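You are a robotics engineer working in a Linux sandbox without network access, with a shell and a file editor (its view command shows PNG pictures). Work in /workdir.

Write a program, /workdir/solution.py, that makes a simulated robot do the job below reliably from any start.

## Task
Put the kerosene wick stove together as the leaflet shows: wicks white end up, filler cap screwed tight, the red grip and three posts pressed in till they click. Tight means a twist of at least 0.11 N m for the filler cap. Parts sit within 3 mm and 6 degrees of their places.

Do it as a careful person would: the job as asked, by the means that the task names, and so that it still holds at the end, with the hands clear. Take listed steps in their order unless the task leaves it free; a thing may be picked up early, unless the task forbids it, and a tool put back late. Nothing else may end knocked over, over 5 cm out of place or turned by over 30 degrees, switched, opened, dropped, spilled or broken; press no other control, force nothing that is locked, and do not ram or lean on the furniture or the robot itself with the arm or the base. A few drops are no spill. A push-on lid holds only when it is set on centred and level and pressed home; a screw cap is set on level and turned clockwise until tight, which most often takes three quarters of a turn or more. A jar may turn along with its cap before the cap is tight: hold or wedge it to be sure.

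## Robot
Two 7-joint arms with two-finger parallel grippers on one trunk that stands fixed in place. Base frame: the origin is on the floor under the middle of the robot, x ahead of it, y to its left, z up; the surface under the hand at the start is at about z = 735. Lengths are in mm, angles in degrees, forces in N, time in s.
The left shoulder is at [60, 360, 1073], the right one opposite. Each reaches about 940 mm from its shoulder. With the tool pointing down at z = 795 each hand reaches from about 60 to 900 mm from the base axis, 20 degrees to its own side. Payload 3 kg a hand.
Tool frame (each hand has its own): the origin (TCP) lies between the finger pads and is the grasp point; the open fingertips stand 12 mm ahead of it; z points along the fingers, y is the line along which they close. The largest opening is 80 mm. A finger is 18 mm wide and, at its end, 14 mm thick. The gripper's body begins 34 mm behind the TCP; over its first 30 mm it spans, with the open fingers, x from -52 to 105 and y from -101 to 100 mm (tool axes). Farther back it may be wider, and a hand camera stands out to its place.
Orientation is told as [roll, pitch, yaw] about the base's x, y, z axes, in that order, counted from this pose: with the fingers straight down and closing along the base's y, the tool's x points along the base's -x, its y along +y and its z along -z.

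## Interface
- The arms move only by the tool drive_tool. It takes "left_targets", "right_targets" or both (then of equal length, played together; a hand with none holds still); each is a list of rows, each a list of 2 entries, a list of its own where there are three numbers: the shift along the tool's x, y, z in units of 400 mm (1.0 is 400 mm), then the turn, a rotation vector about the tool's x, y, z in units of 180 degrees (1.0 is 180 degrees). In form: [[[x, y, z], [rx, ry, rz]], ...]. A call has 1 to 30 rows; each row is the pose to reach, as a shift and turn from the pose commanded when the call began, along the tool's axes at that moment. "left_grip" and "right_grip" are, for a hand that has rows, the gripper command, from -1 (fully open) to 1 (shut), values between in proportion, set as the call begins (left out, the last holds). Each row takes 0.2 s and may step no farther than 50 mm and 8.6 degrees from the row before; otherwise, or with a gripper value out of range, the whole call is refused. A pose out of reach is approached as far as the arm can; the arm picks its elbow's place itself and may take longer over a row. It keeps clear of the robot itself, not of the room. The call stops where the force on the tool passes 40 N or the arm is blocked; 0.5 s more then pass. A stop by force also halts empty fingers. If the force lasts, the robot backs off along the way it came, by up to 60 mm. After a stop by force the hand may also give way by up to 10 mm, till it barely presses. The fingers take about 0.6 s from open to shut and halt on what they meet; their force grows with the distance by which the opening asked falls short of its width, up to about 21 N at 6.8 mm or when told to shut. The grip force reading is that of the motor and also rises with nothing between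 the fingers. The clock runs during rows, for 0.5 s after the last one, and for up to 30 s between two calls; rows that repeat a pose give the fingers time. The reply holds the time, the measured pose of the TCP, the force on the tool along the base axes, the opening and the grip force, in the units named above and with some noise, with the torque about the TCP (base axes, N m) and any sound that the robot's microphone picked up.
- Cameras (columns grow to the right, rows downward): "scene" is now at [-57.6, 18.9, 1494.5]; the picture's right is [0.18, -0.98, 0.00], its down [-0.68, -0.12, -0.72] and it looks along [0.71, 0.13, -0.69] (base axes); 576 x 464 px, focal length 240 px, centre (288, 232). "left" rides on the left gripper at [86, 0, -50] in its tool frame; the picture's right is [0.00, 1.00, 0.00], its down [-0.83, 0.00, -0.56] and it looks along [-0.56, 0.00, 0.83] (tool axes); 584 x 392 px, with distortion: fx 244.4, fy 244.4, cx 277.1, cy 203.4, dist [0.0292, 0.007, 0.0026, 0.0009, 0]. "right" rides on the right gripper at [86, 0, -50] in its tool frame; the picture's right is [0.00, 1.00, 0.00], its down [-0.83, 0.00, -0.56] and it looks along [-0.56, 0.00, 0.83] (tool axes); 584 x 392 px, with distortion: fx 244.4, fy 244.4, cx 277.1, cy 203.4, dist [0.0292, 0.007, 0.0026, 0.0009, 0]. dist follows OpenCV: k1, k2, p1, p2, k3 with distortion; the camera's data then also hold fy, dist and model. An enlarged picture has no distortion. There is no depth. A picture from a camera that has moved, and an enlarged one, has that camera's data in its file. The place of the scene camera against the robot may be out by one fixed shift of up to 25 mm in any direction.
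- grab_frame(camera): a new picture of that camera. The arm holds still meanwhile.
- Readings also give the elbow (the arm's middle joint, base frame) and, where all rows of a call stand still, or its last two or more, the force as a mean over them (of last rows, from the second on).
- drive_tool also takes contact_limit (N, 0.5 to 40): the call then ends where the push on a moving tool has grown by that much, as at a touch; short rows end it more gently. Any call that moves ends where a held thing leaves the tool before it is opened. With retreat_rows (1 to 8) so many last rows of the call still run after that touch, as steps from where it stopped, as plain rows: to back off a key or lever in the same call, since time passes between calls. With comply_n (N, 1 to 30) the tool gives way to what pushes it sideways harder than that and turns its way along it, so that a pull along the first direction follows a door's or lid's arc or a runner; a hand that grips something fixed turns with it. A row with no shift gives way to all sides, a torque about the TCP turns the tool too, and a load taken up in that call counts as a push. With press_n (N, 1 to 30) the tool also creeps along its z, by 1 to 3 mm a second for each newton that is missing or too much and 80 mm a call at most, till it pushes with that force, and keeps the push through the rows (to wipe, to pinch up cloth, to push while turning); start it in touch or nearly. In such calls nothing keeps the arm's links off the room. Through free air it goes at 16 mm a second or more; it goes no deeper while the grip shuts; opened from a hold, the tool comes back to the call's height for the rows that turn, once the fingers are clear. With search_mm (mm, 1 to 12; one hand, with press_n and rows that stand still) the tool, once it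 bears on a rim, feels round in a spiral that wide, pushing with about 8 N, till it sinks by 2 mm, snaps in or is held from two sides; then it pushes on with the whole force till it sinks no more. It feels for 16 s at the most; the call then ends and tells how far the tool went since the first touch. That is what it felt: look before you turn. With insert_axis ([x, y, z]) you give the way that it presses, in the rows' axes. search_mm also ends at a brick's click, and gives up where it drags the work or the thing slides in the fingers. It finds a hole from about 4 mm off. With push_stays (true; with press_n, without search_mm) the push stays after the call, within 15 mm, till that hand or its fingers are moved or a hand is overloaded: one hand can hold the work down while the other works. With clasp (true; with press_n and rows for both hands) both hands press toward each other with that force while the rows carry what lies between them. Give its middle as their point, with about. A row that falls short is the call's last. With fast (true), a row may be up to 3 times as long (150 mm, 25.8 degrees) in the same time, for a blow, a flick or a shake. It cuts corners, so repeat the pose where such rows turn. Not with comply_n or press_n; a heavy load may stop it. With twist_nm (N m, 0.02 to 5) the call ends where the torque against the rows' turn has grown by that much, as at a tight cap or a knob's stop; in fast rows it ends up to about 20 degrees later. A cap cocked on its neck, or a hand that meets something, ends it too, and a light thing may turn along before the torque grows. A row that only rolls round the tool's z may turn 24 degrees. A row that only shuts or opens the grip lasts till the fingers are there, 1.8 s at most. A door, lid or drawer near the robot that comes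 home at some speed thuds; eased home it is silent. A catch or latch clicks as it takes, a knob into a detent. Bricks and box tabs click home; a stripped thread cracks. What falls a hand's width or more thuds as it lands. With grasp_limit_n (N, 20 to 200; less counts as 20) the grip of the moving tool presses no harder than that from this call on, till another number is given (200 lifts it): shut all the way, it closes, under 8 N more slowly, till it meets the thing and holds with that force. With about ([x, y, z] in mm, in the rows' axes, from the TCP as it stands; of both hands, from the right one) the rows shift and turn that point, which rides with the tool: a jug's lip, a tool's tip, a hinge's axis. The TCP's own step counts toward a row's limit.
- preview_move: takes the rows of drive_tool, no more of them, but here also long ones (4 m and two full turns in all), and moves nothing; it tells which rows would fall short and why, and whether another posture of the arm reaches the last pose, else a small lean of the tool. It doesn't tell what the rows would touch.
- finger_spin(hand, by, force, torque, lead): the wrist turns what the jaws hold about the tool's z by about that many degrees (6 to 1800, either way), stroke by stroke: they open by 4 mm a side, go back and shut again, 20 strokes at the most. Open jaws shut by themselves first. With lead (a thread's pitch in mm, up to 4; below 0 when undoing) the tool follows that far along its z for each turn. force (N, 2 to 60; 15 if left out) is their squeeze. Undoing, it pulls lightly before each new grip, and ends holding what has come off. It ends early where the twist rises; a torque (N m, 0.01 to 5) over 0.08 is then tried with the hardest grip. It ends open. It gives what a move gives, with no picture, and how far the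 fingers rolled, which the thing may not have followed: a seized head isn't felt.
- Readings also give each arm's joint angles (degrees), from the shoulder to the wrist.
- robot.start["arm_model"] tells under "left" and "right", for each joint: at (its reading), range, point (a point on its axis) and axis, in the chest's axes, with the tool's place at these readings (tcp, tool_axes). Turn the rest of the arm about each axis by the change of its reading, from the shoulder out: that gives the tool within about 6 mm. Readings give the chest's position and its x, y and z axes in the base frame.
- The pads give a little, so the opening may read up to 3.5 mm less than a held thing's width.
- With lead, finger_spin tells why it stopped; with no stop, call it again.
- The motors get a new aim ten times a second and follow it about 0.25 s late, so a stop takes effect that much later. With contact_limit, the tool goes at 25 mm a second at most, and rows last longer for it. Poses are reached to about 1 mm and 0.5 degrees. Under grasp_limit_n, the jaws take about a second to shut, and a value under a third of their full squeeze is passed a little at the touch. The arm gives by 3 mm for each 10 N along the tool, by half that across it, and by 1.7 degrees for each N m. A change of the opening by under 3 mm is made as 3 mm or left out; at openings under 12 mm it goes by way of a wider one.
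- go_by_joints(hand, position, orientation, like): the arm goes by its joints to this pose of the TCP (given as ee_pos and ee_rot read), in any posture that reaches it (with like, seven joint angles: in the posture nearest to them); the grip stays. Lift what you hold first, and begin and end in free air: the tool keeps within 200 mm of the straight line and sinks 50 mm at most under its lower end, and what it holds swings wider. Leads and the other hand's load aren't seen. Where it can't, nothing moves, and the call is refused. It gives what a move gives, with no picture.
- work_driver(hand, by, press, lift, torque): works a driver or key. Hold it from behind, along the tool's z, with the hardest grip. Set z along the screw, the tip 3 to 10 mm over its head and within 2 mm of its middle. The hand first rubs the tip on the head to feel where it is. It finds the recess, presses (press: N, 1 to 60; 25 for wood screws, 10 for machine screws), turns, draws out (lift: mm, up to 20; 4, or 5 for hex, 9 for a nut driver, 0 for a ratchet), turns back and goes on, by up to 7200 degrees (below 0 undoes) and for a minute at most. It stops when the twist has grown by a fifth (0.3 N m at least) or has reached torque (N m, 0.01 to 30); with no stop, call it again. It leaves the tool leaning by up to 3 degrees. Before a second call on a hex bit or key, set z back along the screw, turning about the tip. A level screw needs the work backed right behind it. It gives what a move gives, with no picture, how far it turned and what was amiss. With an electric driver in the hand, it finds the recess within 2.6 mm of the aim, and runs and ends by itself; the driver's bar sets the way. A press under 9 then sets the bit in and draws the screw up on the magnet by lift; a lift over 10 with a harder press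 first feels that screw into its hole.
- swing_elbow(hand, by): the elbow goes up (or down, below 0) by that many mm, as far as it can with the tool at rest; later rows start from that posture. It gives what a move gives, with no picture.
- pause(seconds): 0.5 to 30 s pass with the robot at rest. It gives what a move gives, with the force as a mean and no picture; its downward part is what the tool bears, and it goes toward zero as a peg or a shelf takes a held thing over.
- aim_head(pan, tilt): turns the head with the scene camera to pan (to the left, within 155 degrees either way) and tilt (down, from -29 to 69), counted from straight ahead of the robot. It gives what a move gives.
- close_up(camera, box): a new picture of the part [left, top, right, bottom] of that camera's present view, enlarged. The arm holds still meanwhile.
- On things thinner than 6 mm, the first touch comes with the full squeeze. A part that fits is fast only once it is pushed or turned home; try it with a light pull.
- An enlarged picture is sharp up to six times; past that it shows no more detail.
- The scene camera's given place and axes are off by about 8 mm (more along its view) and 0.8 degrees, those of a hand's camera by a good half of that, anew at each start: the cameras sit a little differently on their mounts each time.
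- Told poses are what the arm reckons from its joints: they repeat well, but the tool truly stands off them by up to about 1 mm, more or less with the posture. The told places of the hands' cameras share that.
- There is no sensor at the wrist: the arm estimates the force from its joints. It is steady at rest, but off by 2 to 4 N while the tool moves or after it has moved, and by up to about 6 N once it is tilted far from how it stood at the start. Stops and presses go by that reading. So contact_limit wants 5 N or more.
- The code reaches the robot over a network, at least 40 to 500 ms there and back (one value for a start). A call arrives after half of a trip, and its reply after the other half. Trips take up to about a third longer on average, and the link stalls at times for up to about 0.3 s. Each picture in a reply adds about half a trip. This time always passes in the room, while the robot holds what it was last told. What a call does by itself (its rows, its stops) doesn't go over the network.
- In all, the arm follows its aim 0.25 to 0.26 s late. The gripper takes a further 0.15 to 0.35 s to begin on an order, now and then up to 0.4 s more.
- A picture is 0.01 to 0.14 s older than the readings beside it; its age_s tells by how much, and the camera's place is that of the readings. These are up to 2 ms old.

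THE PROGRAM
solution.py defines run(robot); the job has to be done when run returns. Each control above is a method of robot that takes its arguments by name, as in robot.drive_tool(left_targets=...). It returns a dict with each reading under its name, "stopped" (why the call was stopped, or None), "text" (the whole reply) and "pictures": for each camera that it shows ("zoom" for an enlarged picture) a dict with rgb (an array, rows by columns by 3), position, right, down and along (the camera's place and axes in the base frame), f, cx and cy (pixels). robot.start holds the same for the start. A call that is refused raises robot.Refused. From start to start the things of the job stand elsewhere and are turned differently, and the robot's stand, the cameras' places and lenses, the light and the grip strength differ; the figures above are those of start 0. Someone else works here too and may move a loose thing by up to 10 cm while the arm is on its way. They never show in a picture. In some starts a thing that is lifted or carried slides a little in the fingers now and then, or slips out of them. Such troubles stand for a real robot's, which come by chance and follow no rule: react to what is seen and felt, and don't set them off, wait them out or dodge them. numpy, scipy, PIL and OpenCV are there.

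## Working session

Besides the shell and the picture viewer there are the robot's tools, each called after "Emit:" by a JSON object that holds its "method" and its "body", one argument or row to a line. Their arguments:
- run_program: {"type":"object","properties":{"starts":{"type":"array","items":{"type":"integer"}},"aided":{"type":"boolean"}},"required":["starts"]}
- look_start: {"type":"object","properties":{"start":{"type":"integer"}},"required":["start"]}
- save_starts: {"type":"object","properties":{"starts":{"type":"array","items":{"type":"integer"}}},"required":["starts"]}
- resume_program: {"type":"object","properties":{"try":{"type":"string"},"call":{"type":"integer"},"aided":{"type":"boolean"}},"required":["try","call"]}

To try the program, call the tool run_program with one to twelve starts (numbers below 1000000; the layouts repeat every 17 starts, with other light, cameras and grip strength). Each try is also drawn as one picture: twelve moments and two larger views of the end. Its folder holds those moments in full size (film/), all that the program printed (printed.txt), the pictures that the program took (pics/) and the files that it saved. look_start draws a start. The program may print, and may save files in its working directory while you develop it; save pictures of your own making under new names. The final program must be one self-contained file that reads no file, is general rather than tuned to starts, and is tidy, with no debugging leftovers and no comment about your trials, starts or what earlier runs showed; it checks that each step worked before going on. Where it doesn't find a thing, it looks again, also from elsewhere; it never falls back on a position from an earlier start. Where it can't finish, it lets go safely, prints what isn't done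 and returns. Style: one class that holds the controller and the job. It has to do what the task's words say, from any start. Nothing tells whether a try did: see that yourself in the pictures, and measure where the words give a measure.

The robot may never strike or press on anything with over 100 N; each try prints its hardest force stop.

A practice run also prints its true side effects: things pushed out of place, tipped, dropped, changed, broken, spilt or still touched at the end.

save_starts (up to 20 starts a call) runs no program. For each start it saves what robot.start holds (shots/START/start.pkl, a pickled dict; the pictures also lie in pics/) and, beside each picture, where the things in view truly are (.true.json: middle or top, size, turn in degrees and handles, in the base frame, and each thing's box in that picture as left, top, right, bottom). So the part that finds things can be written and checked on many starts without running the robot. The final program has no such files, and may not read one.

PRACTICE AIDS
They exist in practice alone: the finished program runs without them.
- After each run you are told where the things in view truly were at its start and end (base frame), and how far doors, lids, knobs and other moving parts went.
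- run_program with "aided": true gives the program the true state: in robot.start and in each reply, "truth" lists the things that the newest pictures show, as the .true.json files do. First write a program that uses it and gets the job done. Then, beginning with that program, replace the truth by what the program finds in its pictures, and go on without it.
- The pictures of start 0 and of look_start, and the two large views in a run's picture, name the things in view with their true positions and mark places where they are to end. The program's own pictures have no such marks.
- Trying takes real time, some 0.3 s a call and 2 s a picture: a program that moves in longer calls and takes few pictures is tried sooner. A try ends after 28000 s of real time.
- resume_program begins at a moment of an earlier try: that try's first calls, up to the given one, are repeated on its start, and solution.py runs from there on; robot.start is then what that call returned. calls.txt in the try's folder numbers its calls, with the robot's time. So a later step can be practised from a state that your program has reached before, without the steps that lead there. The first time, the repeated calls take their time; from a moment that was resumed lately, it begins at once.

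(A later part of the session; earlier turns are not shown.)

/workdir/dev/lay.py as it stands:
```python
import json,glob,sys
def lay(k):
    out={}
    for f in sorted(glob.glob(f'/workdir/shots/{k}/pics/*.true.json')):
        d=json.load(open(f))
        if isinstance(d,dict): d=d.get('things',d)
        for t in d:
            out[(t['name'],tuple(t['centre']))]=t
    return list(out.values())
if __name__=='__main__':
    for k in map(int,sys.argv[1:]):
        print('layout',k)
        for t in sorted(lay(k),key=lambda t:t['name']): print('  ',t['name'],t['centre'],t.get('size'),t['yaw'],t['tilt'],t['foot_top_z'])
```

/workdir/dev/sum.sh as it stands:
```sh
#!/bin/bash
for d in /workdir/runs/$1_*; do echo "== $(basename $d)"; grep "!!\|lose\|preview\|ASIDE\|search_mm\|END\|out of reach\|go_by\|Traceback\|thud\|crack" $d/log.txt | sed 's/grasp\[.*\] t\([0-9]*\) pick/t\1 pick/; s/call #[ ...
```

```bash
cd /workdir && sed -n 361,701p src/e_robot.py
```

```text
        """Notices loose parts that are no longer where they were."""
        for part in self.loose if views else ():
            nearest = min(length(middle(part) - spot(view.camera)) for view in views)
            share, seen = evidence(part, views, self.things(), 1.2 + nearest / 90)
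            if seen > 0.5 and share < 0.27:
                self.lose(part)

    def refit(self, thing, view):
        """Corrects a thing's pose from a close view, unless it is hidden, and tells the correction."""
        before, others = thing.pose, self.things()
        if thing is self.stove:
            adjust([thing], [standing(thing, 3, 0.4)], [view], others, (3, 1.5, 0.8))
            thing.pose = jolted(thing, view, others, np.r_[spot(self.tool())[:2], BOARD + 60])
        else:
            adjust([thing], [doubt(thing, (2, 2, 0.3), (2, 2, 8))], [view], others, (3, 1.5, 0.8))
        share, seen = evidence(thing, [view], others)
        hidden = seen < min(0.25, 30 / len(thing.form.edges))
        if hidden or share < 0.3:
            thing.pose = before
        if share < 0.3 and not hidden:
            self.shunned.append((self.hand, self.tool(), 3))
            self.lose(thing)
            raise RuntimeError(f"the {thing.kind} isn't where it was expected")
        return thing.pose @ inverse(before)

    def refit_held(self, view):
        """Finds out how the part sits between the fingers now."""
        part, tool = self.held, self.tool()
        part.pose = tool @ part.in_hand
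        known = doubt(part, (0.7, 0.5, 0.7), (0.7, 3, 0.7), tool)
        adjust([part], [known], [view], [], (2.5, 1.2, 0.7))
        part.in_hand = inverse(tool) @ part.pose

    # ---- planning

    def seat_poses(self, kind, stove):
        return np.concatenate([spun(SHAPES[kind], stove @ motion(seat)) for seat in self.seats[kind]])

    def plan(self, room, parts, targets, extra=0.0, budget=60.0):
        """The best move of one of the parts, or of the held one, to one of the target poses."""
        if self.held:
            grasp = SimpleNamespace(pose=inverse(self.held.in_hand), cost=0, least=0,
                                    opening=HOLDS[self.held.kind][0] + 12)
            move = cheapest(room, [self.hand], [grasp], None, targets, self.shunned, extra, budget)
            owners = parts
        else:
            sources = [spun(part.form, part.pose) for part in parts]
            owners = [part for part, poses in zip(parts, sources) for _ in poses]
            move = cheapest(room, SHOULDERS, grasps_for(parts[0].kind), np.concatenate(sources),
                            targets, self.shunned, extra, budget)
        if move:
            move.part, move.to_seat = owners[move.source], True
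        return move

    def plan_aside(self, parts, stove, ghosts=(), without=(), budget=60.0):
        """The best move to a free spot from which the part can get to its seat later on."""
        form, kind = parts[0].form, parts[0].kind
        room, seats = self.room(without, ghosts), self.seat_poses(kind, stove)
        spots = [spun(form, pose) for pose in free_spots(room, form, middle(parts[0]))]
        onward = [cheapest(room, SHOULDERS, grasps_for(kind), poses, seats, [], budget=20)
                  for poses in spots]
        extra = [(move.cost if move else 30) + rank / 10
                 for rank, move in enumerate(onward) for _ in spots[rank]]
        move = spots and self.plan(self.room(without), parts, np.concatenate(spots),
                                   np.array(extra), budget)
        if move:
            move.to_seat = False
        return move or None

    def plan_move(self, parts, without=()):
        """The best move that takes one of the parts to a seat, at once or by way of a free spot."""
        move = self.plan(self.room(without), parts, self.seat_poses(parts[0].kind, self.stove.pose))
        if move and move.cost < 11 and not move.part.jammed:
            return move
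        budget = 60 if self.held else move.cost - 8 if move else 29
        return self.plan_aside(parts, self.stove.pose, (), without, budget) or move

    def plan_next(self, kind):
        """Plans the next move of a part of this kind, or of a thing that is in its way."""
        parts = [self.held] if self.held else [part for part in self.loose if part.kind == kind]
        for group in ([part for part in parts if not is_upright(part)], parts):
            if group and (move := self.plan_move(group)):
                return move
        others = [part for part in self.loose if part.kind != kind and not self.held]
        others.sort(key=lambda other: min(gap_between(other, t) for t in [self.stove, *parts]))
        for count in (1, 2, 3, 5, len(others)) if others else ():
            if wish := self.plan_move(parts, others[:count]):
                ends, opening = np.array([wish.pick, wish.put]), wish.grasp.opening
                hand = carry(ends, np.vstack([fingers(opening), BODY])).reshape(-1, 3)
                for other in sorted(others[:count], key=lambda other: -tool_costs(
                        room_of([other]), wish.hand, ends, opening).sum()):
                    low = hand[hand[:, 2] < BOARD + other.form.height + 30]
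                    ghost = make("hand", np.eye(4), piece([], low))
                    if move := self.plan_aside([other], self.stove.pose, [ghost]):
                        return move
        raise RuntimeError(f"there is no way to get the {kind} to its place")

    def checked(self, planner):
        """Asks the planner till the robot agrees that the arm can follow the move."""
        for _ in range(25):
            move = planner()
            if not move:
                break
            self.use(move.hand)
            ends = [pose for pose in (move.pick, move.put) if pose is not None]
            stops = [stop for pose in ends for stop in (rise(60) @ pose, pose, rise(60) @ pose)]
            if self.in_reach(stops[:-1]):
                return move
            failed = ends[-1] if self.in_reach(stops[:2]) else ends[0]
            self.shunned.append((move.hand, failed, 15))
        raise RuntimeError("no move is within reach")

    # ---- working

    def approach(self, thing, pose, opening, room=None):
        """Looks at a thing from over a pose of the tool, corrects that pose, and goes down to it."""
        room = room or self.room()
        self.glide(room, self.above(room, pose, opening, 45), opening)
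        view = self.picture()
        correction = self.refit(thing, view)
        self.check_loose([view])
        if self.lost:
            raise RuntimeError(f"the {self.lost[0].kind} has moved")
        pose = correction @ pose
        if not np.isfinite(tool_costs(self.room(), self.hand, pose[None], opening, slack=True)[0]):
            raise RuntimeError(f"there is no room for the hand at the {thing.kind}")
        if self.lower(pose) > 2.5:
            self.shunned.append((self.hand, pose, 5))
            raise RuntimeError(f"the hand met something at the {thing.kind}")
        return pose

    def leave(self, opening):
        """Lets go, rises and looks back."""
        self.held = None
        self.set_fingers(opening)
        clear = self.above(self.room(), self.tool(), opening, 45)
        self.travel(paced(partial(line, self.tool(), clear), 20))
        return self.picture()

    def pick(self, move):
        part, opening = move.part, move.grasp.opening
        pose = self.approach(part, move.pick, opening)
        miss = spot(inverse(self.tool()) @ pose) * (1, 0, 1)
        self.set_fingers(0)
        if not self.holds(part.kind):
            self.set_fingers(opening)
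            self.shunned.append((self.hand, pose, 5))
            self.lose(part)
            raise RuntimeError(f"the fingers missed the {part.kind}")
        part.in_hand = motion(miss) @ inverse(move.grasp.pose)
        self.held, self.loose = part, [other for other in self.loose if other is not part]

    def put(self, move):
        part, opening, room, target = self.held, move.grasp.opening, self.room(), move.target
        self.glide(room, self.above(room, target @ inverse(part.in_hand), opening))
        view = self.picture()
        self.refit_held(view)
        if move.to_seat:
            target = self.refit(self.stove, self.past_load(view)) @ target
        pose = target @ inverse(part.in_hand)
        if not np.isfinite(tool_costs(self.room(), self.hand, pose[None], opening, slack=True)[0]):
            raise RuntimeError(f"there is no room to set the {part.kind} down")
        self.heard = ""
        pose = rise(max(-headroom(room[1], pose, fingers(HOLDS[part.kind][0])), 0)) @ pose
        gap = self.lower(rise(-1.5) @ pose) - 1.5
        if gap > 4.5 and move.to_seat:
            self.press(8, search_mm=4)
            gap = spot(self.tool())[2] - spot(pose)[2]
        part.jammed = gap > (4.5 if move.to_seat else 22)
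        if part.jammed:
            self.shunned.append((self.hand, pose, 4))
            raise RuntimeError(f"the {part.kind} doesn't go down")
        part.pose, part.fast = target, "snap" in self.heard
        self.loose.append(part)
        view = self.leave(opening)
        if move.to_seat:
            part.pose = self.refit(self.stove, view) @ target
        self.check_loose([view])
        if among(part, self.loose):
            self.refit(part, view)

    def seat_under(self, part):
        """The open seat that a part sits in, if any."""
        local = inverse(self.stove.pose) @ part.pose
        for seat in self.seats[part.kind]:
            miss = spot(local @ rise(part.form.height / 3)) - part.form.height / 3 * Z - seat
            turned = abs(wrap(3 * bearing(local[:, 0]))) / 3 if part.form.period else 0
            if length(miss[:2]) < 2.8 and abs(miss[2]) < 4.8 and angle(axis_of(local), Z) + turned < 6:
                return seat
        return None

    def accept(self, part, seat):
        """From now on the part counts as a piece of the stove."""
        self.seats[part.kind] = [other for other in self.seats[part.kind] if other is not seat]
        self.loose = [other for other in self.loose if other is not part]
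        if part.kind == "filler cap":
            seat = seat - 4.5 * Z
        elif part.kind not in FASTENED:
            seat = np.r_[carry(inverse(self.stove.pose), middle(part)[None])[0, :2], seat[2]]
        self.fitted.append((part.kind, seat))
        self.stove.form = joined(self.stove.form, part.form, seat)

    def fasten(self, part, seat):
        """Screws the cap tight, or presses the grip or a post in till it clicks."""
        room, poses = self.room(), spun(part.form, self.stove.pose @ motion(seat))
        move = self.checked(lambda: cheapest(room, SHOULDERS, fastening_grasps(part.kind), None,
                                             poses, self.shunned))
        pose = self.approach(self.stove, move.put, move.grasp.opening)
        self.heard = ""
        if part.kind == "filler cap":
            for by in (720, 360, 360, 360, 360):
                self.call("finger_spin", hand=self.hand, by=by, force=20, torque=0.18, lead=1.5)
                part.fast = "rose to the torque" in self.heard
                if part.fast:
                    break
                sunk = spot(pose)[2] - spot(self.tool())[2]
                self.drive(rise([max(sunk - 3.2, 0)]) @ self.tool())
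        else:
            self.set_fingers(0)
            for force in (24, 30):
                if "snap" not in self.heard:
                    self.press(force)
            part.fast = "snap" in self.heard
        if part.kind == "red grip":
            self.drive(rise([6]) @ self.tool())
        view = self.leave(max(move.grasp.opening, int(self.reading("opening"))))
        if not part.fast:
            raise RuntimeError(f"the {part.kind} isn't fast")
        self.accept(part, seat)
        self.refit(self.stove, view)

    def choose_goal(self):
        """A place on the board for the stove that both arms reach, with little in the way."""
        racks, bench = self.fixtures
        places = carry(bench.pose, grid(range(-58, 63, 6), range(-48, 49, 8), [0]))
        far = {hand: length((places - shoulder)[:, :2]) for hand, shoulder in SHOULDERS.items()}
        costs = (0.4 * np.maximum(far["left"] - 690, 0) + 0.25 * np.maximum(far["right"] - 750, 0)
                 + 0.03 * length(places - spot(self.stove.pose)))
        for k, place in enumerate(places):
            costs[k] += 1000 * (self.gap_to_track(racks, place) < 6)
            for part in self.loose:
                gap = self.gap_to_track(part, place)
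                costs[k] += (4 + part.form.radius / 4) * (gap < 10) + 2 * ramp(gap, 30, 10)
        return places[np.argmin(costs)]

    def gap_to_track(self, thing, goal):
        """How near the stove comes to a thing when it slides to the goal."""
        track = np.linspace(spot(self.stove.pose), goal, 12)[2:, None, :2]
        return length(carry(thing.pose, thing.form.hull)[:, :2] - track).min() - 106

    def bring_stove_near(self):
        """Moves one thing out of the stove's way or, if there is none, slides it to its goal."""
        shift = self.goal - spot(self.stove.pose)
        in_way = [part for part in self.loose if self.gap_to_track(part, self.goal) < 10]
        if in_way or self.held:
            ghosts = [make("tank", motion(share * shift) @ self.stove.pose) for share in (0.5, 1)]
            parts = [self.held] if self.held else in_way
            self.carry_out(self.checked(lambda: next(filter(None, (
                self.plan_aside([part], ghosts[-1].pose, ghosts) for part in parts)), None)))
            return
        kind, offset = next((fit for fit in self.fitted if fit[0] == "filler cap"),
                            ("neck", NECK + 49 * Z))
        passing = [make(part.kind, motion(-share * shift) @ part.pose)
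                   for part in self.loose for share in np.arange(1, 7) / 6 if part.form.height > 60]
        room, poses = self.room(plus=passing), spun(SHAPES[kind], self.stove.pose @ motion(offset))
        move = self.checked(lambda: cheapest(room, SHOULDERS, grasps_for(kind), None, poses,
                                             self.shunned))
        self.approach(self.stove, move.put, move.grasp.opening)
        self.set_fingers(0)
        start = self.tool()
        if self.holds(kind):
            self.drive(paced(partial(line, start, motion(shift) @ start), 12), contact_limit=20)
            self.stove.pose = motion((spot(self.tool()) - spot(start)) * (1, 1, 0)) @ self.stove.pose
        self.refit(self.stove, self.leave(move.grasp.opening))
        if length(self.goal - spot(self.stove.pose)) > 30:
            raise RuntimeError("the stove doesn't slide")

    def carry_out(self, move):
        if not self.held:
            self.pick(move)
        self.put(move)

    def step(self, kind):
        """Does the next thing that is needed to fit the parts of a kind."""
        if self.lost:
            self.find_lost()
            return
        for part in [part for part in self.loose if part.kind == kind]:
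            seat = self.seat_under(part)
            if seat is not None:
                if kind in FASTENED and not part.fast:
                    self.fasten(part, seat)
                else:
                    self.accept(part, seat)
                self.shunned = []
                return
        if length(self.goal - spot(self.stove.pose)) > 30:
            self.bring_stove_near()
        else:
            self.carry_out(self.checked(lambda: self.plan_next(kind)))

    def assemble(self):
        self.survey()
        self.goal = self.choose_goal()
        for kind, seats in SEATS.items():
            trouble = None
            for _ in range(14 + 6 * len(seats)):
                if self.seats[kind]:
                    try:
                        self.step(kind)
                    except (RuntimeError, self.robot.Refused) as setback:
                        trouble = setback
            if self.seats[kind]:
                raise RuntimeError(trouble or f"the {kind} doesn't get to its place")

    def let_go(self):
        """Sets down whatever is still in the hand, and takes both hands away."""
        self.lost = []
        if self.held:
            with suppress(RuntimeError, self.robot.Refused):
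                self.put(self.checked(lambda: self.plan_aside([self.held], self.stove.pose)))
        if self.held:
            with suppress(RuntimeError, self.robot.Refused):
                self.lower(rise(TABLE - spot(self.tool())[2]) @ self.tool())
                self.leave(HOLDS[self.held.kind][0] + 12)
        for self.hand in sorted(SHOULDERS, key=lambda hand: hand != self.hand):
            with suppress(RuntimeError, self.robot.Refused):
                self.park()

    def run(self):
        try:
            self.assemble()
            print("The stove is put together.")
        except (RuntimeError, LookupError, self.robot.Refused) as trouble:
            print(f"Stopped: {trouble}. Not fitted:",
                  ", ".join(f"{len(seats)} x {kind}" for kind, seats in self.seats.items() if seats))
        self.let_go()


def run(robot):
    StoveBuilder(robot).run()
```

```bash
cd /workdir && cat dev/wrap.py && cat dev/v.py && dev/sum.sh 024 200 30
```

```text
# ---- dev wrapper
import sys as _sys, time as _time, pickle as _pickle, traceback as _tb, os as _os, resource as _res
_sys.path.insert(0,'/workdir/dev')
cv2.setNumThreads(1)
np.set_printoptions(precision=1,suppress=True,linewidth=200)
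_log=None; _B=None; _depth=[0]
def _p(*a):
    print('%5.0f %4.0f'%(_B.reply.get('time_s',0) if _B else 0,_time.process_time()),' '*_depth[0],*a,file=_log,flush=True)
def _ps(p):
    if p is None: return '-'
    return '[%.1f %.1f %.1f|t%.0f@%.0f]'%(*spot(p),angle(axis_of(p),Z),bearing(axis_of(p)))
def _ts(p,h):
    if p is None: return '-'
    return '[%.0f %.0f %.0f|t%.0f@%.0f r%.0f s%.0f]'%(*spot(p),angle(axis_of(p),-Z),bearing(axis_of(p)),roll(h,p),length(wrist(h,p)))
def _snap(b):
    f=lambda t:(t.kind,None if t.pose is None else t.pose.copy(),getattr(t,'in_hand',None))
    return dict(hand=b.hand,stove=b.stove and f(b.stove),fixtures=[f(t) for t in b.fixtures],loose=[f(t) for t in b.loose],lost=[f(t) for t in b.lost],held=b.held and f(b.held),fitted=list(b.fitted),mounts=dict(b.mounts),goal=b.goal)
def _trace(name,before=None,after=None):
    f=getattr(StoveBuilder,name)
    def g(self,*a,**k):
        c=before and before(self,*a,**k)
        if isinstance(c,str): _p(name,c)
        _depth[0]+=1
        try: r=f(self,*a,**k)
        except Exception as e:
            if not hasattr(e,'_s'): e._s=1; _p('!!',name,repr(e))
            raise
        finally: _depth[0]-=1
        if after:
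            m=after(self,r,c,*a,**k)
            if m: _p(name,m)
        return r
    setattr(StoveBuilder,name,g)
_n=[0]; _st=[]
def _call_after(s,r,c,control,**k):
    _n[0]+=1; t=s.reply['text']; known=('time_s','left_','right_','chest','head pan','left joints','right joints')
    if control=='close_up':
        _pickle.dump(dict(n=_n[0],place={h:l.place for h,l in s.lenses.items()},pic=s.reply['pictures']['zoom'],reply={k:v for k,v in s.reply.items() if k not in('pictures','text')},snap=_snap(s),where=[f.name for f in _tb.extract_stack() if f.name not in('g','run','call','picture')][-4:]),_pics); _pics.flush(); return
    x=' | '.join(l for l in t.split('\n') if not l.startswith(known) and l.strip() and not l.startswith('stopped: no'))
    x=x.replace("the force on the tool changed by as much as was asked; the commanded pose now lies on the row's line, as far along as the tool got","touch")
    x=' | '.join(l for l in x.split(' | ') if not l.startswith('stops so far'))
    if x or control not in('drive_tool','pause') or 'press_n' in k: return '#%d %s %s %s F%s op%.1f %s'%(_n[0],control,{a:b for a,b in k.items() if a in('press_n','search_mm','by')} or '',s.reading('ee_pos'),s.reading('ft_force'),s.reading('opening'),x[:330])
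_trace('call',None,_call_after)
def _delta(a,b,h=0):
    d=spot(b@rise(h))-spot(a@rise(h)); return 'd%s a%.1f'%(d,length(rotation_of(inverse(a)@b)))
_trace('refit',lambda s,t,v:(t.pose,),lambda s,r,c,t,v:'#%d %s %s %s ev%.2f/%.2f'%(_n[0],t.kind,_ps(t.pose),_delta(c[0],t.pose,t.form.height/2),*evidence(t,[v],s.things())))
_trace('refit_held',lambda s,v:(s.held.in_hand,),lambda s,r,c,v:'#%d %s %s rot%s ev%.2f/%.2f op%.1f'%(_n[0],s.held.kind,_delta(c[0],s.held.in_hand),rotation_of(s.held.in_hand@inverse(c[0])),*evidence(s.held,[v]),s.reading('opening')))
_trace('lose',lambda s,t:'%s %s'%(t.kind,_ps(t.pose)))
_trace('restore',None,lambda s,r,c,t,f,cl:'%s %s mid%s b%.2f %s'%(t.kind,_ps(f.pose),middle(f),f.belief,'HINT' if among(t,s.lost) else ''))
_trace('accept',lambda s,t,seat:'%s %s off%s'%(t.kind,seat,spot(inverse(s.stove.pose)@t.pose)-seat))
_trace('lower',None,lambda s,r,c,g:'gap %.1f err%s F%s'%(r,(spot(s.tool())-spot(g))[:2],s.reading('ft_force')))
_trace('checked',None,lambda s,m,c,p:'#%d %s %s cost%.1f grasp%s t%.0f pick%s put%s %s'%(_n[0],m.hand,m.part.kind if hasattr(m,'part') else '',m.cost,spot(m.grasp.pose),angle(axis_of(m.grasp.pose),-Z),_ts(m.pick,m.hand),_ts(m.put,m.hand),'ASIDE' if not getattr(m,'to_seat',1) else ''))
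_trace('calibrate',None,lambda s,r,c,t,*a:'%s views%d %s %s'%(t.kind,len(r),_ps(t.pose),np.r_[spot(s.mounts[s.hand]),10*rotation_of(s.mounts[s.hand])]))
_trace('find_landmark',None,lambda s,r,c,*a:'%s yaw%.1f'%(_ps(r.pose),bearing(r.pose[:,0])))
_trace('survey',None,lambda s,r,c:'%s'%[np.r_[spot(m),10*rotation_of(m)] for m in s.mounts.values()])
_trace('choose_goal',None,lambda s,r,c:'%s rel%s'%(r,r-spot(s.fixtures[-1].pose)))
_trace('recognise',lambda s,v,near=None,span=None:'#%d views%d near%s lost%s'%(_n[0],len(v),near,[t.kind for t in s.lost][:4]))
for _m in ('step','pick','put','fasten','travel','approach','bring_stove_near'): _trace(_m)
class _Proxy:
    def __init__(s,r): s.r=r
    def __getattr__(s,n): return getattr(s.r,n)
    def preview_move(s,**k):
        _n[0]+=1
        try: a=s.r.preview_move(**k)
        except Exception as e: _p('preview refused',e); raise
        if 'every row is in reach' not in a['text']: _p('preview',len(list(k.values())[0]),a['text'][:260].replace('\n',' | '))
        return a
def _collect():
    from lay import lay
    k=int(_os.getcwd().split('start')[-1])%17
    _B.recognise=lambda *a:None; _B.find_lost=lambda *a:None
    _B.survey()
    for t in sorted(lay(k),key=lambda t:t['centre'][1]):
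        if (t['tilt']>3 and 'stove body' not in t['name'] and any(w in t['name'] for w in('wick t','grip','sleeve'))):
            place=np.array([*t['centre'][:2],BOARD+10.])
            _B.use(min(SHOULDERS,key=lambda h:length(place-SHOULDERS[h])-120*(h==_B.hand)))
            _p('study',t['name'],t['centre'],t['tilt'])
            for heading,slant in [(-90,28),(0,28),(90,28)]: _B.look(place,heading,slant,280,130)
def run(robot):
    global _log,_B,_pics
    _log=open('log.txt','w'); _pics=open('views.pkl','wb'); t0=_time.time()
    _B=StoveBuilder(_Proxy(robot))
    if DEV_STOP:
        try: eval(DEV_STOP)
        except Exception: _p(_tb.format_exc())
    else:
        try: _B.run()
        except Exception: _p(_tb.format_exc()); print(_tb.format_exc()[-600:])
    _pickle.dump(dict(n=-1,snap=_snap(_B)),_pics); _pics.close()
    _p('END',[(k,len(v)) for k,v in _B.seats.items() if v],'real %.0f mem %d'%(_time.time()-t0,_res.getrusage(0).ru_maxrss/1024))
def _creep():
    b=_B; room=room_of([make('bench',motion((800,100,BOARD)))]); b.hand='right'
    for hand,p,t,yaw in [('left',(760,100,960),0,0),('left',(600,0,960),20,60),('left',(820,150,960),30,-60),('right',(800,-200,960),20,90),('right',(780,60,960),35,-60),('right',(600,-300,960),0,0)]:
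        if hand!=b.hand: b.glide(room,PARKED[b.hand]); b.hand=hand
        goal=motion(p)@turn(Y,-t)@turn(Z,yaw)@DOWN
        b.glide(room,goal); out=[]
        for k in range(5):
            out.append(np.r_[spot(b.tool())-spot(goal),10*length(rotation_of(inverse(goal)@b.tool()))]); b.call('pause',seconds=0.5)
        _p(hand,p,*out)
    b.glide(room,PARKED[b.hand]); b.hand='left'
    for p,t,az,yaw in [((535,25,900),40,0,-150),((676,191,950),50,-55,-60),((560,100,900),40,0,0),((600,300,950),60,30,-120)]:
        goal=motion(p)@motion(rotation=swing(-Z,polar(np.tan(np.radians(t)),az,-1)))@turn(Z,yaw)@DOWN
        try: b.glide(room,goal)
        except Exception as e: _p(e)
        _p(_ts(goal,'left'),'bend %.0f'%bend('left',goal),b.reading('joint angles'))
    b.untangle(); _p(b.reading('ee_pos'),b.reading('ee_rot'),b.reading('joint angles'),b.reply['text'][-300:])
# usage: v.py run:n ...   draws the believed things over recorded views
from h import *
ims=[]
for a in sys.argv[1:]:
    run,ns=a.split(':'); run=glob.glob('runs/'+run)[0]; R=records(run)
    for n in map(int,ns.split(',')):
        r=min((r for r in R if r['n']>0),key=lambda r:abs(r['n']-n)); b=builder(r['snap']); v=view(r)
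        if b.held: b.held.pose=v.tool@b.held.in_hand
        th=[t for t in b.things()+[b.held]*bool(b.held) if t.pose is not None]
        im=draw(v,th,s=1,others=th); ims.append(lab(im,'%s #%d %s'%(run[5:],r['n'],r['where'][-1])))
        print(run,r['n'],[(t.kind,'%.2f/%.2f'%e) for t in th if len(t.form.edges) and (e:=evidence(t,[v],th))[1]>0.03])
sheet(ims,'tmp/a.png',2)
== 024_start28
 151 82 checked #76 left filler cap cost2.4 t0 pick[626 179 763|t0@87 r10 s517] put[620 240 763|t0@-50 r7 s496] ASIDE
 612 114 lose spreader [657.5 325.0 747.0|t0@106]
 612 114 !! refit ("the spreader isn't where it was expected")
 731 119 {'press_n': 8, 'search_mm': 4} [782.8 107.6 907.2] F[-1. 0.9 0. ] op13.3 the left tool went since the first touch: [-1.0, -1.2, -16.0] | stopped in row 8 (left hand): it sank and bears again,
 831 125 END [] real 1265 mem 369
== 024_start37
 505 102 checked #197 left drum cost1.6 t15 pick[728 -31 838|t15@-85 r-13 s658] put[785 268 838|t15@-60 r-11 s614] ASIDE
 854 121 END [] real 1182 mem 336
== 024_start39
 158 78 checked #76 left filler cap cost2.4 t0 pick[631 202 763|t0@134 r25 s515] put[620 365 763|t0@-20 r24 s483] ASIDE
 524 117 checked #208 right post cost0.8 t0 pick[677 -125 856|t0@133 r-33 s572] put[610 -270 856|t0@20 r-34 s469] ASIDE
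 623 128 {'press_n': 8, 'search_mm': 4} [691. 179.2 837. ] F[ 1.5 0.9 11. ] op10.5 the right tool went since the first touch: [0.2, -0.6, -0.8]
 628 152 checked #239 right post cost1.0 t0 pick[677 -170 856|t0@104 r72 s558] put[605 60 856|t0@150 r67 s600] ASIDE
 700 174 checked #254 left drum cost3.6 t20 pick[781 -12 843|t20@10 r85 s672] put[818 330 843|t20@30 r80 s618] ASIDE
 731 179 checked #267 right wick cost2.1 t0 pick[731 -173 775|t0@4 r3 s616] put[665 -10 775|t0@80 r5 s618] ASIDE
 1063 201 END [] real 1554 mem 336
== 024_start41
 153 78 checked #76 left filler cap cost2.3 t0 pick[664 219 763|t0@54 r2 s542] put[665 330 763|t0@-50 r-2 s528] ASIDE
 387 94 lose wick [720.0 184.4 797.0|t0@-51]
 387 94 !! refit ("the wick isn't where it was expected")
 459 102 lose wick [702.0 152.8 797.0|t0@-56]
 459 102 !! refit ("the wick isn't where it was expected")
 560 115 checked #225 left drum cost8.6 t30 pick[782 -49 854|t30@-67 r2 s673] put[849 261 854|t30@-40 r8 s634] ASIDE
 566 116 lose drum [841.6 -24.7 747.0|t0@-178]
 566 116 !! refit ("the drum isn't where it was expected")
 639 123 lose narrow sleeve [806.9 379.1 835.8|t0@-175]
 639 123 !! travel ('the narrow sleeve slipped out of the fingers')
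 926 140 END [] real 1362 mem 335
== 024_start63
 253 135 checked #109 right red grip cost26.1 t60 pick[552 104 755|t30@-7 r-103 s554] put[607 289 765|t60@10 r86 s687] ASIDE
 1010 185 END [] real 1393 mem 377
== 024_start77
 158 76 checked #76 left filler cap cost2.2 t0 pick[627 129 763|t0@109 r47 s534] put[620 300 763|t0@0 r51 s486] ASIDE
 177 83 checked #88 left red grip cost7.0 t0 pick[636 -3 765|t0@80 r-43 s601] put[595 165 765|t0@-110 r-45 s492] ASIDE
 441 96 {'press_n': 8, 'search_mm': 4} [707.9 113.6 845.4] F[-3.6 0.2 8.6] op10.5 the left tool went since the first touch: [0.5, 3.8, -3.5]
 441 96 !! put ("the wick doesn't go down")
 478 102 {'press_n': 8, 'search_mm': 4} [656.1 32.6 837.6] F[-1.4 0.7 -3.1] op10.5 the left tool went since the first touch: [-4.4, -5.1, -7.5] | stopped in row 8 (left hand): it sank and bears again,
 478 102 !! put ("the wick doesn't go down")
 506 108 lose wick [705.9 100.8 797.0|t0@28]
 506 108 !! refit ("the wick isn't where it was expected")
 1008 150 END [] real 1492 mem 341
```

```bash
cd /workdir && awk '$1>=370 && $1<=600' runs/024_start77/log.txt | cut -c1-230
```

```text
  374   89    call #154 finger_spin {'by': 360} [600.6  74.7 822.3] F[-1.1 -0.6 -1.1] op42.2 fingers rolled: 360.0 | strokes: 4
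  388   89    call #156 finger_spin {'by': 360} [600.7  74.7 822.1] F[-2.  -0.6 -2.7] op42.2 fingers rolled: 2.0 | strokes: 2 | stopped: the twist at the wrist rose to the torque asked for
  390   89    accept filler cap [-87.   0.  56.] off[ 0.   0.5 -0.1]
  390   89    refit #159 tank [686.8 72.9 747.0|t0@33] d[-1.4  0.2  0. ] a0.4 ev0.61/0.50
  390   95   checked #160 left wick cost20.0 grasp[-10.5   0.   32. ] t60 pick[539 -52 751|t30@0 r-87 s504] put[709 114 829|t60@-107 r-56 s632] 
  402   96     refit #162 wick [571.3 -50.3 740.7|t90@-180] d[ 0.1  1.4 -0. ] a0.2 ev0.52/0.76
  406   96     lower gap -0.4 err[-0.1 -0. ] F[-1.5 -0.5 -1.3]
  419   96    refit_held #168 wick d[-0.2 -0.3 -0.2] a0.4 rot[ 0.1  0.3 -0.2] ev0.50/0.50 op10.5
  419   96    refit #168 tank [685.1 69.6 747.0|t0@41] d[-1.7 -3.3  0. ] a0.2 ev0.36/0.70
  423   96     call #170 drive_tool  [707.2 109.7 849.1] F[-0.2 -0.6  3.1] op10.5 stopped in row 5 (left hand): touch
  424   96     call #171 drive_tool  [707.3 109.7 849. ] F[ 0.1 -0.6  2.3] op10.5 stopped in row 2 (left hand): touch
  424   96    lower gap 19.6 err[ 0.2 -0.2] F[ 0.1 -0.6  2.3]
  441   96    call #172 drive_tool {'press_n': 8, 'search_mm': 4} [707.9 113.6 845.4] F[-3.6  0.2  8.6] op10.5 the left tool went since the first touch: [0.5, 3.8, -3.5]
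  441   96    !! put RuntimeError("the wick doesn't go down")
  441  101   checked #173 left wick cost12.0 grasp[-10.2   0.2  31.8] t60 pick- put[657 34 829|t60@31 r119 s544] 
  460  101    refit_held #177 wick d[-0.5 -0.2 -0.1] a0.5 rot[ 0.1 -0.4 -0.1] ev0.23/0.48 op10.5
  460  102    refit #177 tank [687.8 73.4 747.0|t0@38] d[2.7 3.9 0. ] a0.1 ev0.52/0.67
  464  102     call #179 drive_tool  [660.7  38.2 845.6] F[ 1.  -0.4 -3.1] op10.5 stopped in row 6 (left hand): touch
  465  102     call #180 drive_tool  [660.3  37.8 845.3] F[-0.5  0.8 -2.5] op10.9 stopped in row 2 (left hand): touch
  465  102    lower gap 15.8 err[ 0.1 -0.1] F[-0.5  0.8 -2.5]
  478  102    call #181 drive_tool {'press_n': 8, 'search_mm': 4} [656.1  32.6 837.6] F[-1.4  0.7 -3.1] op10.5 the left tool went since the first touch: [-4.4, -5.1, -7.5] | stopped in row 8 (left hand): it sank and bears again, o
  478  102    !! put RuntimeError("the wick doesn't go down")
  478  107   checked #182 left wick cost14.4 grasp[-10.    0.3  31.5] t60 pick- put[709 114 828|t60@-102 r-52 s617] 
  498  107    refit_held #186 wick d[ 0.3 -0.2  0.1] a0.3 rot[ 0.1  0.2 -0.2] ev0.36/0.50 op10.5
  498  107    refit #186 tank [686.8 71.2 747.0|t0@33] d[-1.  -2.2  0. ] a0.2 ev0.42/0.68
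  502  107     call #188 drive_tool  [707.8 110.5 833.9] F[ 1.2 -0.7  2.5] op10.5 stopped in row 9 (left hand): touch
  503  107     call #189 drive_tool  [707.9 111.7 833.4] F[-1.7 -1.3  2.6] op10.5 stopped in row 1 (left hand): touch
  503  107    lower gap 3.9 err[-0.2 -0.1] F[-1.7 -1.3  2.6]
  506  108    refit #192 tank [687.3 70.0 747.0|t0@28] d[ 0.4 -1.3  0. ] a0.0 ev0.39/0.68
  506  108     lose wick [705.9 100.8 797.0|t0@28]
  506  108     !! refit RuntimeError("the wick isn't where it was expected")
  520  108   recognise #201 views3 near[705.9 100.8 762. ] lost['wick']
  520  111    restore wick [699.2 84.4 822.8|t90@65] mid[708.9 105.1 822.8] b0.45 
  520  116   checked #202 left wick cost13.2 grasp[ 0.  0. 38.] t35 pick[715 119 823|t55@-115 r117 s657] put[705 38 835|t35@18 r97 s567] 
  532  116     refit #204 wick [700.0 85.0 822.7|t90@65] d[ 0.8  0.6 -0. ] a0.2 ev0.53/0.64
  535  117     lower gap -0.0 err[-0.4 -0.1] F[-1.6 -1.   1.5]
  547  117    refit_held #210 wick d[-0.6 -0.5  0.3] a0.9 rot[ 0.2 -0.9 -0.1] ev0.55/0.34 op10.9
  547  117    refit #210 tank [691.8 72.7 747.0|t0@31] d[4.5 2.7 0. ] a0.7 ev0.55/0.62
  551  117    lower gap 2.5 err[-0.1  0.1] F[-2.6  1.   1.1]
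  554  117    refit #215 tank [691.7 72.7 747.0|t0@35] d[-0.1  0.   0. ] a0.0 ev0.55/0.57
  554  117    refit #215 wick [710.6 41.8 797.1|t1@1] d[1.6 0.4 0.1] a0.9 ev0.37/0.59
  554  117   accept wick [ 18.  -31.2  50. ] off[1.3 0.4 0.1]
  554  118   checked #216 left wick cost1.3 grasp[ 0.  0. 35.] t0 pick[566 -127 770|t0@-148 r81 s622] put[710 104 832|t0@-145 r81 s612] 
  559  118     refit #218 wick [568.2 -127.1 735.0|t1@25] d[ 2.3 -0.4  0. ] a0.5 ev0.64/0.78
  562  118     lower gap -0.7 err[-0.7  0.2] F[-0.1 -0.4  0.1]
  568  118    refit_held #223 wick d[-0.2 -0.2  0. ] a0.3 rot[ 0.1 -0.3 -0. ] ev0.53/0.43 op10.9
  568  118    refit #223 tank [691.6 72.2 747.0|t0@33] d[-0.  -0.6  0. ] a0.1 ev0.62/0.75
  572  118    lower gap 1.3 err[0.9 0.7] F[0.  2.3 1.6]
  575  119    refit #227 tank [691.5 72.0 747.0|t0@36] d[-0.1 -0.1  0. ] a0.0 ev0.62/0.71
  575  119    refit #227 wick [709.6 103.6 797.0|t1@-42] d[ 0.1  0.3 -0. ] a0.9 ev0.48/0.59
  575  119   accept wick [18.  31.2 50. ] off[-0.1  0.5 -0. ]
  581  120   checked #229 right wick cost1.4 grasp[ 0.  0. 35.] t0 pick[585 -217 782|t0@-64 r-44 s464] put[673 41 832|t0@-144 r-42 s646] 
  585  120     refit #231 wick [585.4 -217.0 747.0|t1@130] d[-0.1 -0.  -0. ] a0.5 ev0.54/0.79
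  589  120     lower gap 0.4 err[0. 0.] F[-0.8 -2.1  0.2]
  595  120    refit_held #236 wick d[-0.3  0.1  0. ] a0.5 rot[-0.  -0.5  0. ] ev0.52/0.41 op10.9
  595  120    refit #236 tank [690.3 71.6 747.0|t0@37] d[-1.2 -0.5 -0. ] a0.1 ev0.59/0.55
  600  120     call #238 drive_tool  [673.   40.5 832.1] F[-0.6 -1.6  0.1] op10.9 stopped in row 9 (right hand): touch
  600  120    lower gap 1.1 err[0.8 0.1] F[-0.6 -1.6  0.1]
```

```bash
cd /workdir && awk '$1>=350 && $1<=500' runs/024_start41/log.txt | cut -c1-230
```

```text
  364   92     refit #148 wick [621.9 -88.3 740.6|t90@-179] d[ 0.3 -0.6 -0. ] a0.4 ev0.52/0.76
  368   93     lower gap 0.2 err[0.5 1. ] F[ 0.6 -1.7  1.9]
  380   93    refit_held #154 wick d[ 0.8 -0.1  0. ] a1.0 rot[ 0.1  1.  -0.1] ev0.42/0.50 op10.4
  380   93    refit #154 tank [738.7 154.1 747.0|t0@-52] d[-0.1  0.  -0. ] a0.0 ev0.49/0.76
  384   93     call #155 drive_tool  [718.6 195.4 832.3] F[ 4.  -2.   0.6] op10.4 stopped in row 9 (left hand): touch
  384   93    lower gap 1.9 err[ 0.3 -0.1] F[ 4.  -2.   0.6]
  387   94    refit #158 tank [739.0 153.9 747.0|t0@-51] d[ 0.3 -0.3  0. ] a0.0 ev0.50/0.70
  387   94     lose wick [720.0 184.4 797.0|t0@-51]
  387   94     !! refit RuntimeError("the wick isn't where it was expected")
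  400   94   recognise #167 views3 near[720.  184.4 762. ] lost['wick']
  400   95    restore wick [719.8 185.6 796.0|t0@-17] mid[719.8 185.6 818.8] b0.43 
  400   95   accept wick [-18.   31.2  50. ] off[-0.2  1.2 -1. ]
  412  101   checked #169 right wick cost20.7 grasp[-10.5   0.   35. ] t50 pick[587 28 751|t40@-6 r84 s518] put[693 153 832|t50@-1 r-94 s641] 
  430  101     refit #173 wick [621.9 24.7 740.8|t90@174] d[ 0.4 -0.3 -0. ] a0.0 ev0.51/0.76
  433  101     lower gap -0.4 err[ 0.1 -0. ] F[-0.2  3.2 -0.8]
  453  101    refit_held #180 wick d[ 0.2 -0.2  0.2] a0.2 rot[ 0.1  0.2 -0.1] ev0.54/0.48 op10.4
  453  102    refit #180 tank [737.6 154.0 747.0|t0@-51] d[-1.4  0.2 -0. ] a0.2 ev0.40/0.71
  457  102    lower gap 0.5 err[ 0.4 -0.2] F[ 1.5  3.1 -1.1]
  459  102    refit #184 tank [738.0 154.1 747.0|t0@-56] d[ 0.4  0.1 -0. ] a0.0 ev0.46/0.62
  459  102     lose wick [702.0 152.8 797.0|t0@-56]
  459  102     !! refit RuntimeError("the wick isn't where it was expected")
  486  103   recognise #195 views3 near[702.1 152.8 762. ] lost['wick']
  486  104    restore wick [702.7 152.8 796.0|t0@-11] mid[702.7 152.8 818.8] b0.43 
  486  104   accept wick [-36.   0.  50.] off[ 0.7 -0.  -1. ]
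  486  105   checked #196 left wick cost4.2 grasp[ 0.  0. 38.] t20 pick[618 -213 773|t20@-43 r48 s660] put[757 124 835|t20@-15 r49 s587] 
  494  105     refit #198 wick [618.7 -212.9 735.0|t1@-109] d[ 0.8 -0.4 -0. ] a0.8 ev0.61/0.76
  497  105     lower gap 0.1 err[-0.4 -0.6] F[ 1.3 -0.1  0.6]
```

```bash
cd /workdir && python dev/v.py 024_start77:168,177,186,192 2>&1 | tail -5
```

```text
runs/024_start77 168 [('tank', '0.34/0.69'), ('drum', '0.43/0.19'), ('post', '0.45/0.22'), ('post', '0.30/0.47'), ('post', '0.03/0.22'), ('wick', '0.50/0.50')]
runs/024_start77 177 [('tank', '0.44/0.68'), ('drum', '0.74/0.10'), ('narrow sleeve', '0.46/0.21'), ('wick', '0.20/0.52')]
runs/024_start77 186 [('tank', '0.41/0.68'), ('drum', '0.68/0.18'), ('post', '0.60/0.22'), ('post', '0.36/0.47'), ('post', '0.01/0.21'), ('wick', '0.35/0.50')]
runs/024_start77 192 [('tank', '0.38/0.67'), ('drum', '0.57/0.19'), ('post', '0.36/0.21'), ('post', '-0.06/0.21'), ('post', '-0.04/0.21'), ('wick', '0.27/0.05'), ('wick', '0.17/0.38')]
```

View /workdir/tmp/a.png

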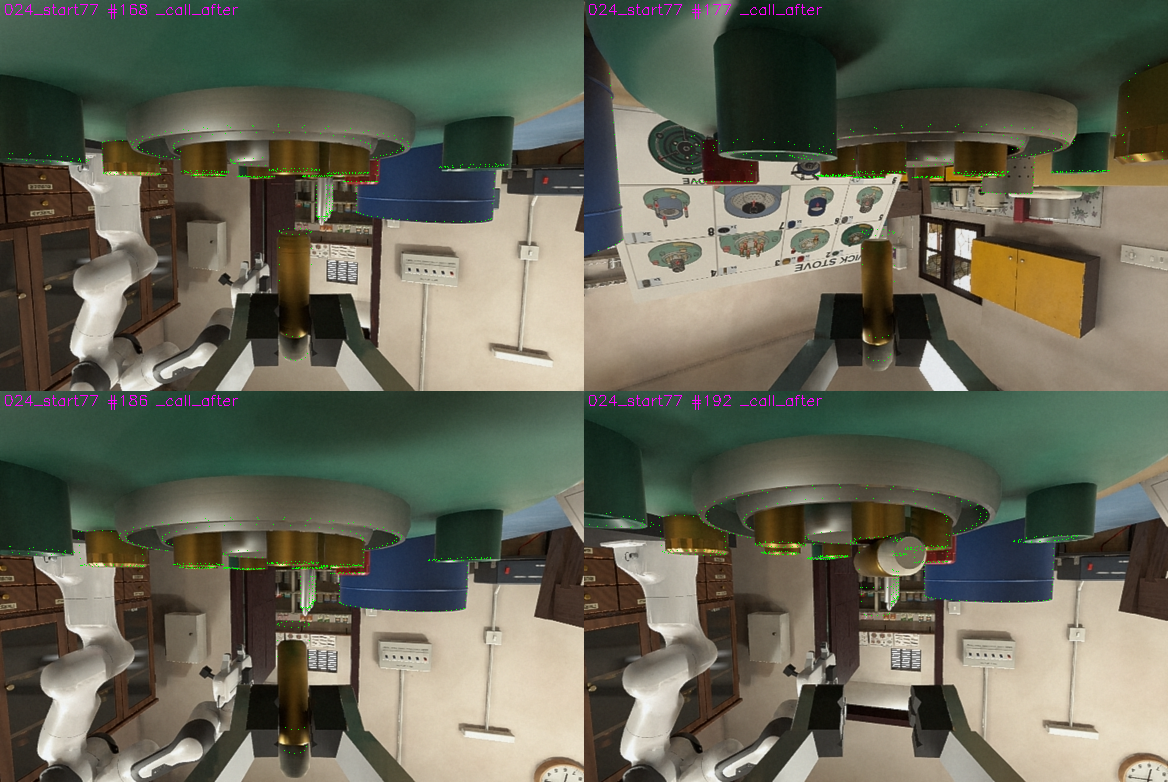

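```bash
cd /workdir && cat dev/h.py && grep -c "" dev/s0.py && cat dev/s0.py && ls runs | wc -l && du -sh runs && df -h /workdir | tail -1
```

```text
import sys,pickle,time,numpy as np,cv2,glob
sys.path.insert(0,'/workdir/tmp'); sys.path.insert(0,'/workdir/dev')
from core import *
from lay import lay
from show import sheet,lab
cv2.setNumThreads(1)
np.set_printoptions(precision=2,suppress=True,linewidth=200)
NAMES={'burner drum':'drum','filler cap':'filler cap','flame spreader':'spreader','narrow pierced sleeve':'narrow sleeve','pan support':'pan support','stove post':'post','wick raiser grip':'red grip','wick tube':'wick','wide pierced sleeve':'wide sleeve'}
def truth(run): 
    k=int(run.split('start')[-1])%17
    return [(NAMES[t['name']],np.array(t['centre']),t['tilt'],t['yaw']) for t in lay(k) if t['name'] in NAMES]
_S=pickle.load(open('/workdir/shots/0/start.pkl','rb'))
def records(run):
    f=open(run+'/views.pkl','rb'); out=[]; white={}
    for hand in('left','right'):
        lens=StoveBuilder.view_of(SimpleNamespace(hand=hand),dict(_S['pictures'][hand],rgb=cv2.imread(run+'/pics/000_%s.png'%hand)[...,::-1]))
        b=StoveBuilder.__new__(StoveBuilder); b.hand=hand; b.reply=_S; lens.place=inverse(b.tool())@lens.told; white[hand]=white_of(lens,80)
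    while True:
        try: out.append({'place':None,**pickle.load(f),'white':white}); out[-1]['new']=out[-1]['place'] is not None
        except Exception: return out
def thing(t):
    if not t: return None
    x=make(t[0],t[1]); x.in_hand=t[2]; return x
def builder(snap):
    b=StoveBuilder.__new__(StoveBuilder)
    b.random=np.random.default_rng(0); b.hand=snap['hand']; b.stove=thing(snap['stove']); b.held=thing(snap['held'])
    b.fixtures=[thing(t) for t in snap['fixtures']]; b.loose=[thing(t) for t in snap['loose']]; b.lost=[thing(t) for t in snap['lost']]
    b.mounts=dict(snap['mounts']); b.fitted=list(snap['fitted']); b.goal=snap['goal']; b.shunned=[]
    b.seats={k:[s for s in v if not any(fk==k and length((fs-s)[:2])<5 for fk,fs in b.fitted)] for k,v in SEATS.items()}
    for k,s in b.fitted: b.stove.form=joined(b.stove.form,SHAPES[k],s)
    return b
def view(rec,mounts=None):
    b=StoveBuilder.__new__(StoveBuilder); b.hand=rec['snap']['hand']; b.reply=rec['reply']
    v=b.view_of(rec['pic'],rec['white'][b.hand]); v.told[:3,3]=spot(b.tool()@rec['place'][b.hand]) if rec['new'] else v.told[:3,3]; v.camera=v.told@(mounts or rec['snap']['mounts'])[b.hand]; v.rgb=np.asarray(rec['pic']['rgb']); v.n=rec['n']; v.where=rec['where']; v.tool=b.tool()
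    for points in (part for side in (1,-1) for part in finger(b.reading("opening"),side)):
        local=carry(inverse(v.camera)@b.tool(),points); c=cv2.convexHull(np.round(pixels(v,local)).astype(np.int32))
        cv2.fillConvexPoly(v.range,c,float(local[:,2].min())); cv2.polylines(v.range,[c],True,float(local[:,2].min()),7)
    return v
def draw(v,things,s=2,others=(),im=None,col=(0,255,0)):
    im=cv2.resize(v.rgb,None,fx=s,fy=s,interpolation=cv2.INTER_CUBIC) if im is None else im
    for t in things:
        if not len(t.form.edges): continue
        _,p,_=visible_edges(t,v,[*others,t])
        for q in p: cv2.circle(im,tuple(int(round(c)) for c in (q+.5)*s-.5),0 if s<2 else 1,col,-1)
    return im
def crop(v,centre,half=45,size=180,things=()):
    l=carry(inverse(v.camera),np.array([centre],float))[0]; p=pixels(v,l); r=half*v.focal/l[2]
    if not(0<p[0]<v.rgb.shape[1] and 0<p[1]<v.rgb.shape[0]) or l[2]<0: return None
    s=size/2/r; M=np.array([[s,0,size/2-s*p[0]],[0,s,size/2-s*p[1]]])
    im=cv2.warpAffine(v.rgb,M,(size,size),flags=cv2.INTER_CUBIC)
    for t in things:
        _,q,_=visible_edges(t,v,[t])
        for x in q: cv2.circle(im,tuple(int(round(c)) for c in M@np.r_[x,1]),0,(0,255,0),-1)
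    return im
27
# replay of the stove's tracking on recorded views
from h import *
import re
TRUE={'021_start34':[(824,57),(700,133),(696,-13)],'021_start18':[(823,125),(697,196),(698,51)],'021_start25':[(872,114),(749,192),(743,46)],
'021_start36':[(777,79),(650,150),(652,4)],'021_start40':[(773,113),(645,182),(649,36)]}
def true_pose(run):
    p=np.array(TRUE[run],float); c=p.mean(0); yaw=np.mean(wrap(bearing(p-c)-THIRDS)); return motion((*c,BOARD))@turn(Z,yaw)
def cases(run):
    ns={int(m) for m in re.findall(r'refit #(\d+) tank',open('runs/%s/log.txt'%run).read())}
    out=[]
    for r in records('runs/'+run):
        if r['n'] in ns:
            b=builder(r['snap']); b.reply=r['reply']; v=b.past_load(view(r)); out.append((r['n'],b,v))
    return out
if __name__=='__main__':
  for run in sys.argv[1:]:
    T=true_pose(run); print(run,spot(T),bearing(T[:,0]))
    for n,b,v in cases(run):
        s=b.stove
        if length(spot(s.pose)-spot(T))>30: continue
        res=[]
        for y in (0,-4,4):
            s.pose=T@turn(Z,y); others=b.things()
            adjust([s],[doubt(s,(3,3,.01),(.01,.01,.15))],[v],others,(3,1.5,.8))
            e=evidence(s,[v],others); d=inverse(T)@s.pose
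            res.append('%5.1f %5.1f y%5.1f e%.2f*%3d=%3d'%(*spot(d)[:2],bearing(d[:,0]),e[0],e[1]*len(s.form.edges),e[0]*e[1]*len(s.form.edges)))
        print(n,b.hand[0],v.where[-2][:5],'t%2.0f'%angle(axis_of(v.tool),-Z),' | '.join(res))
77
3.2G	runs
/dev/vda        252G  4.6G   77G   6% /
```

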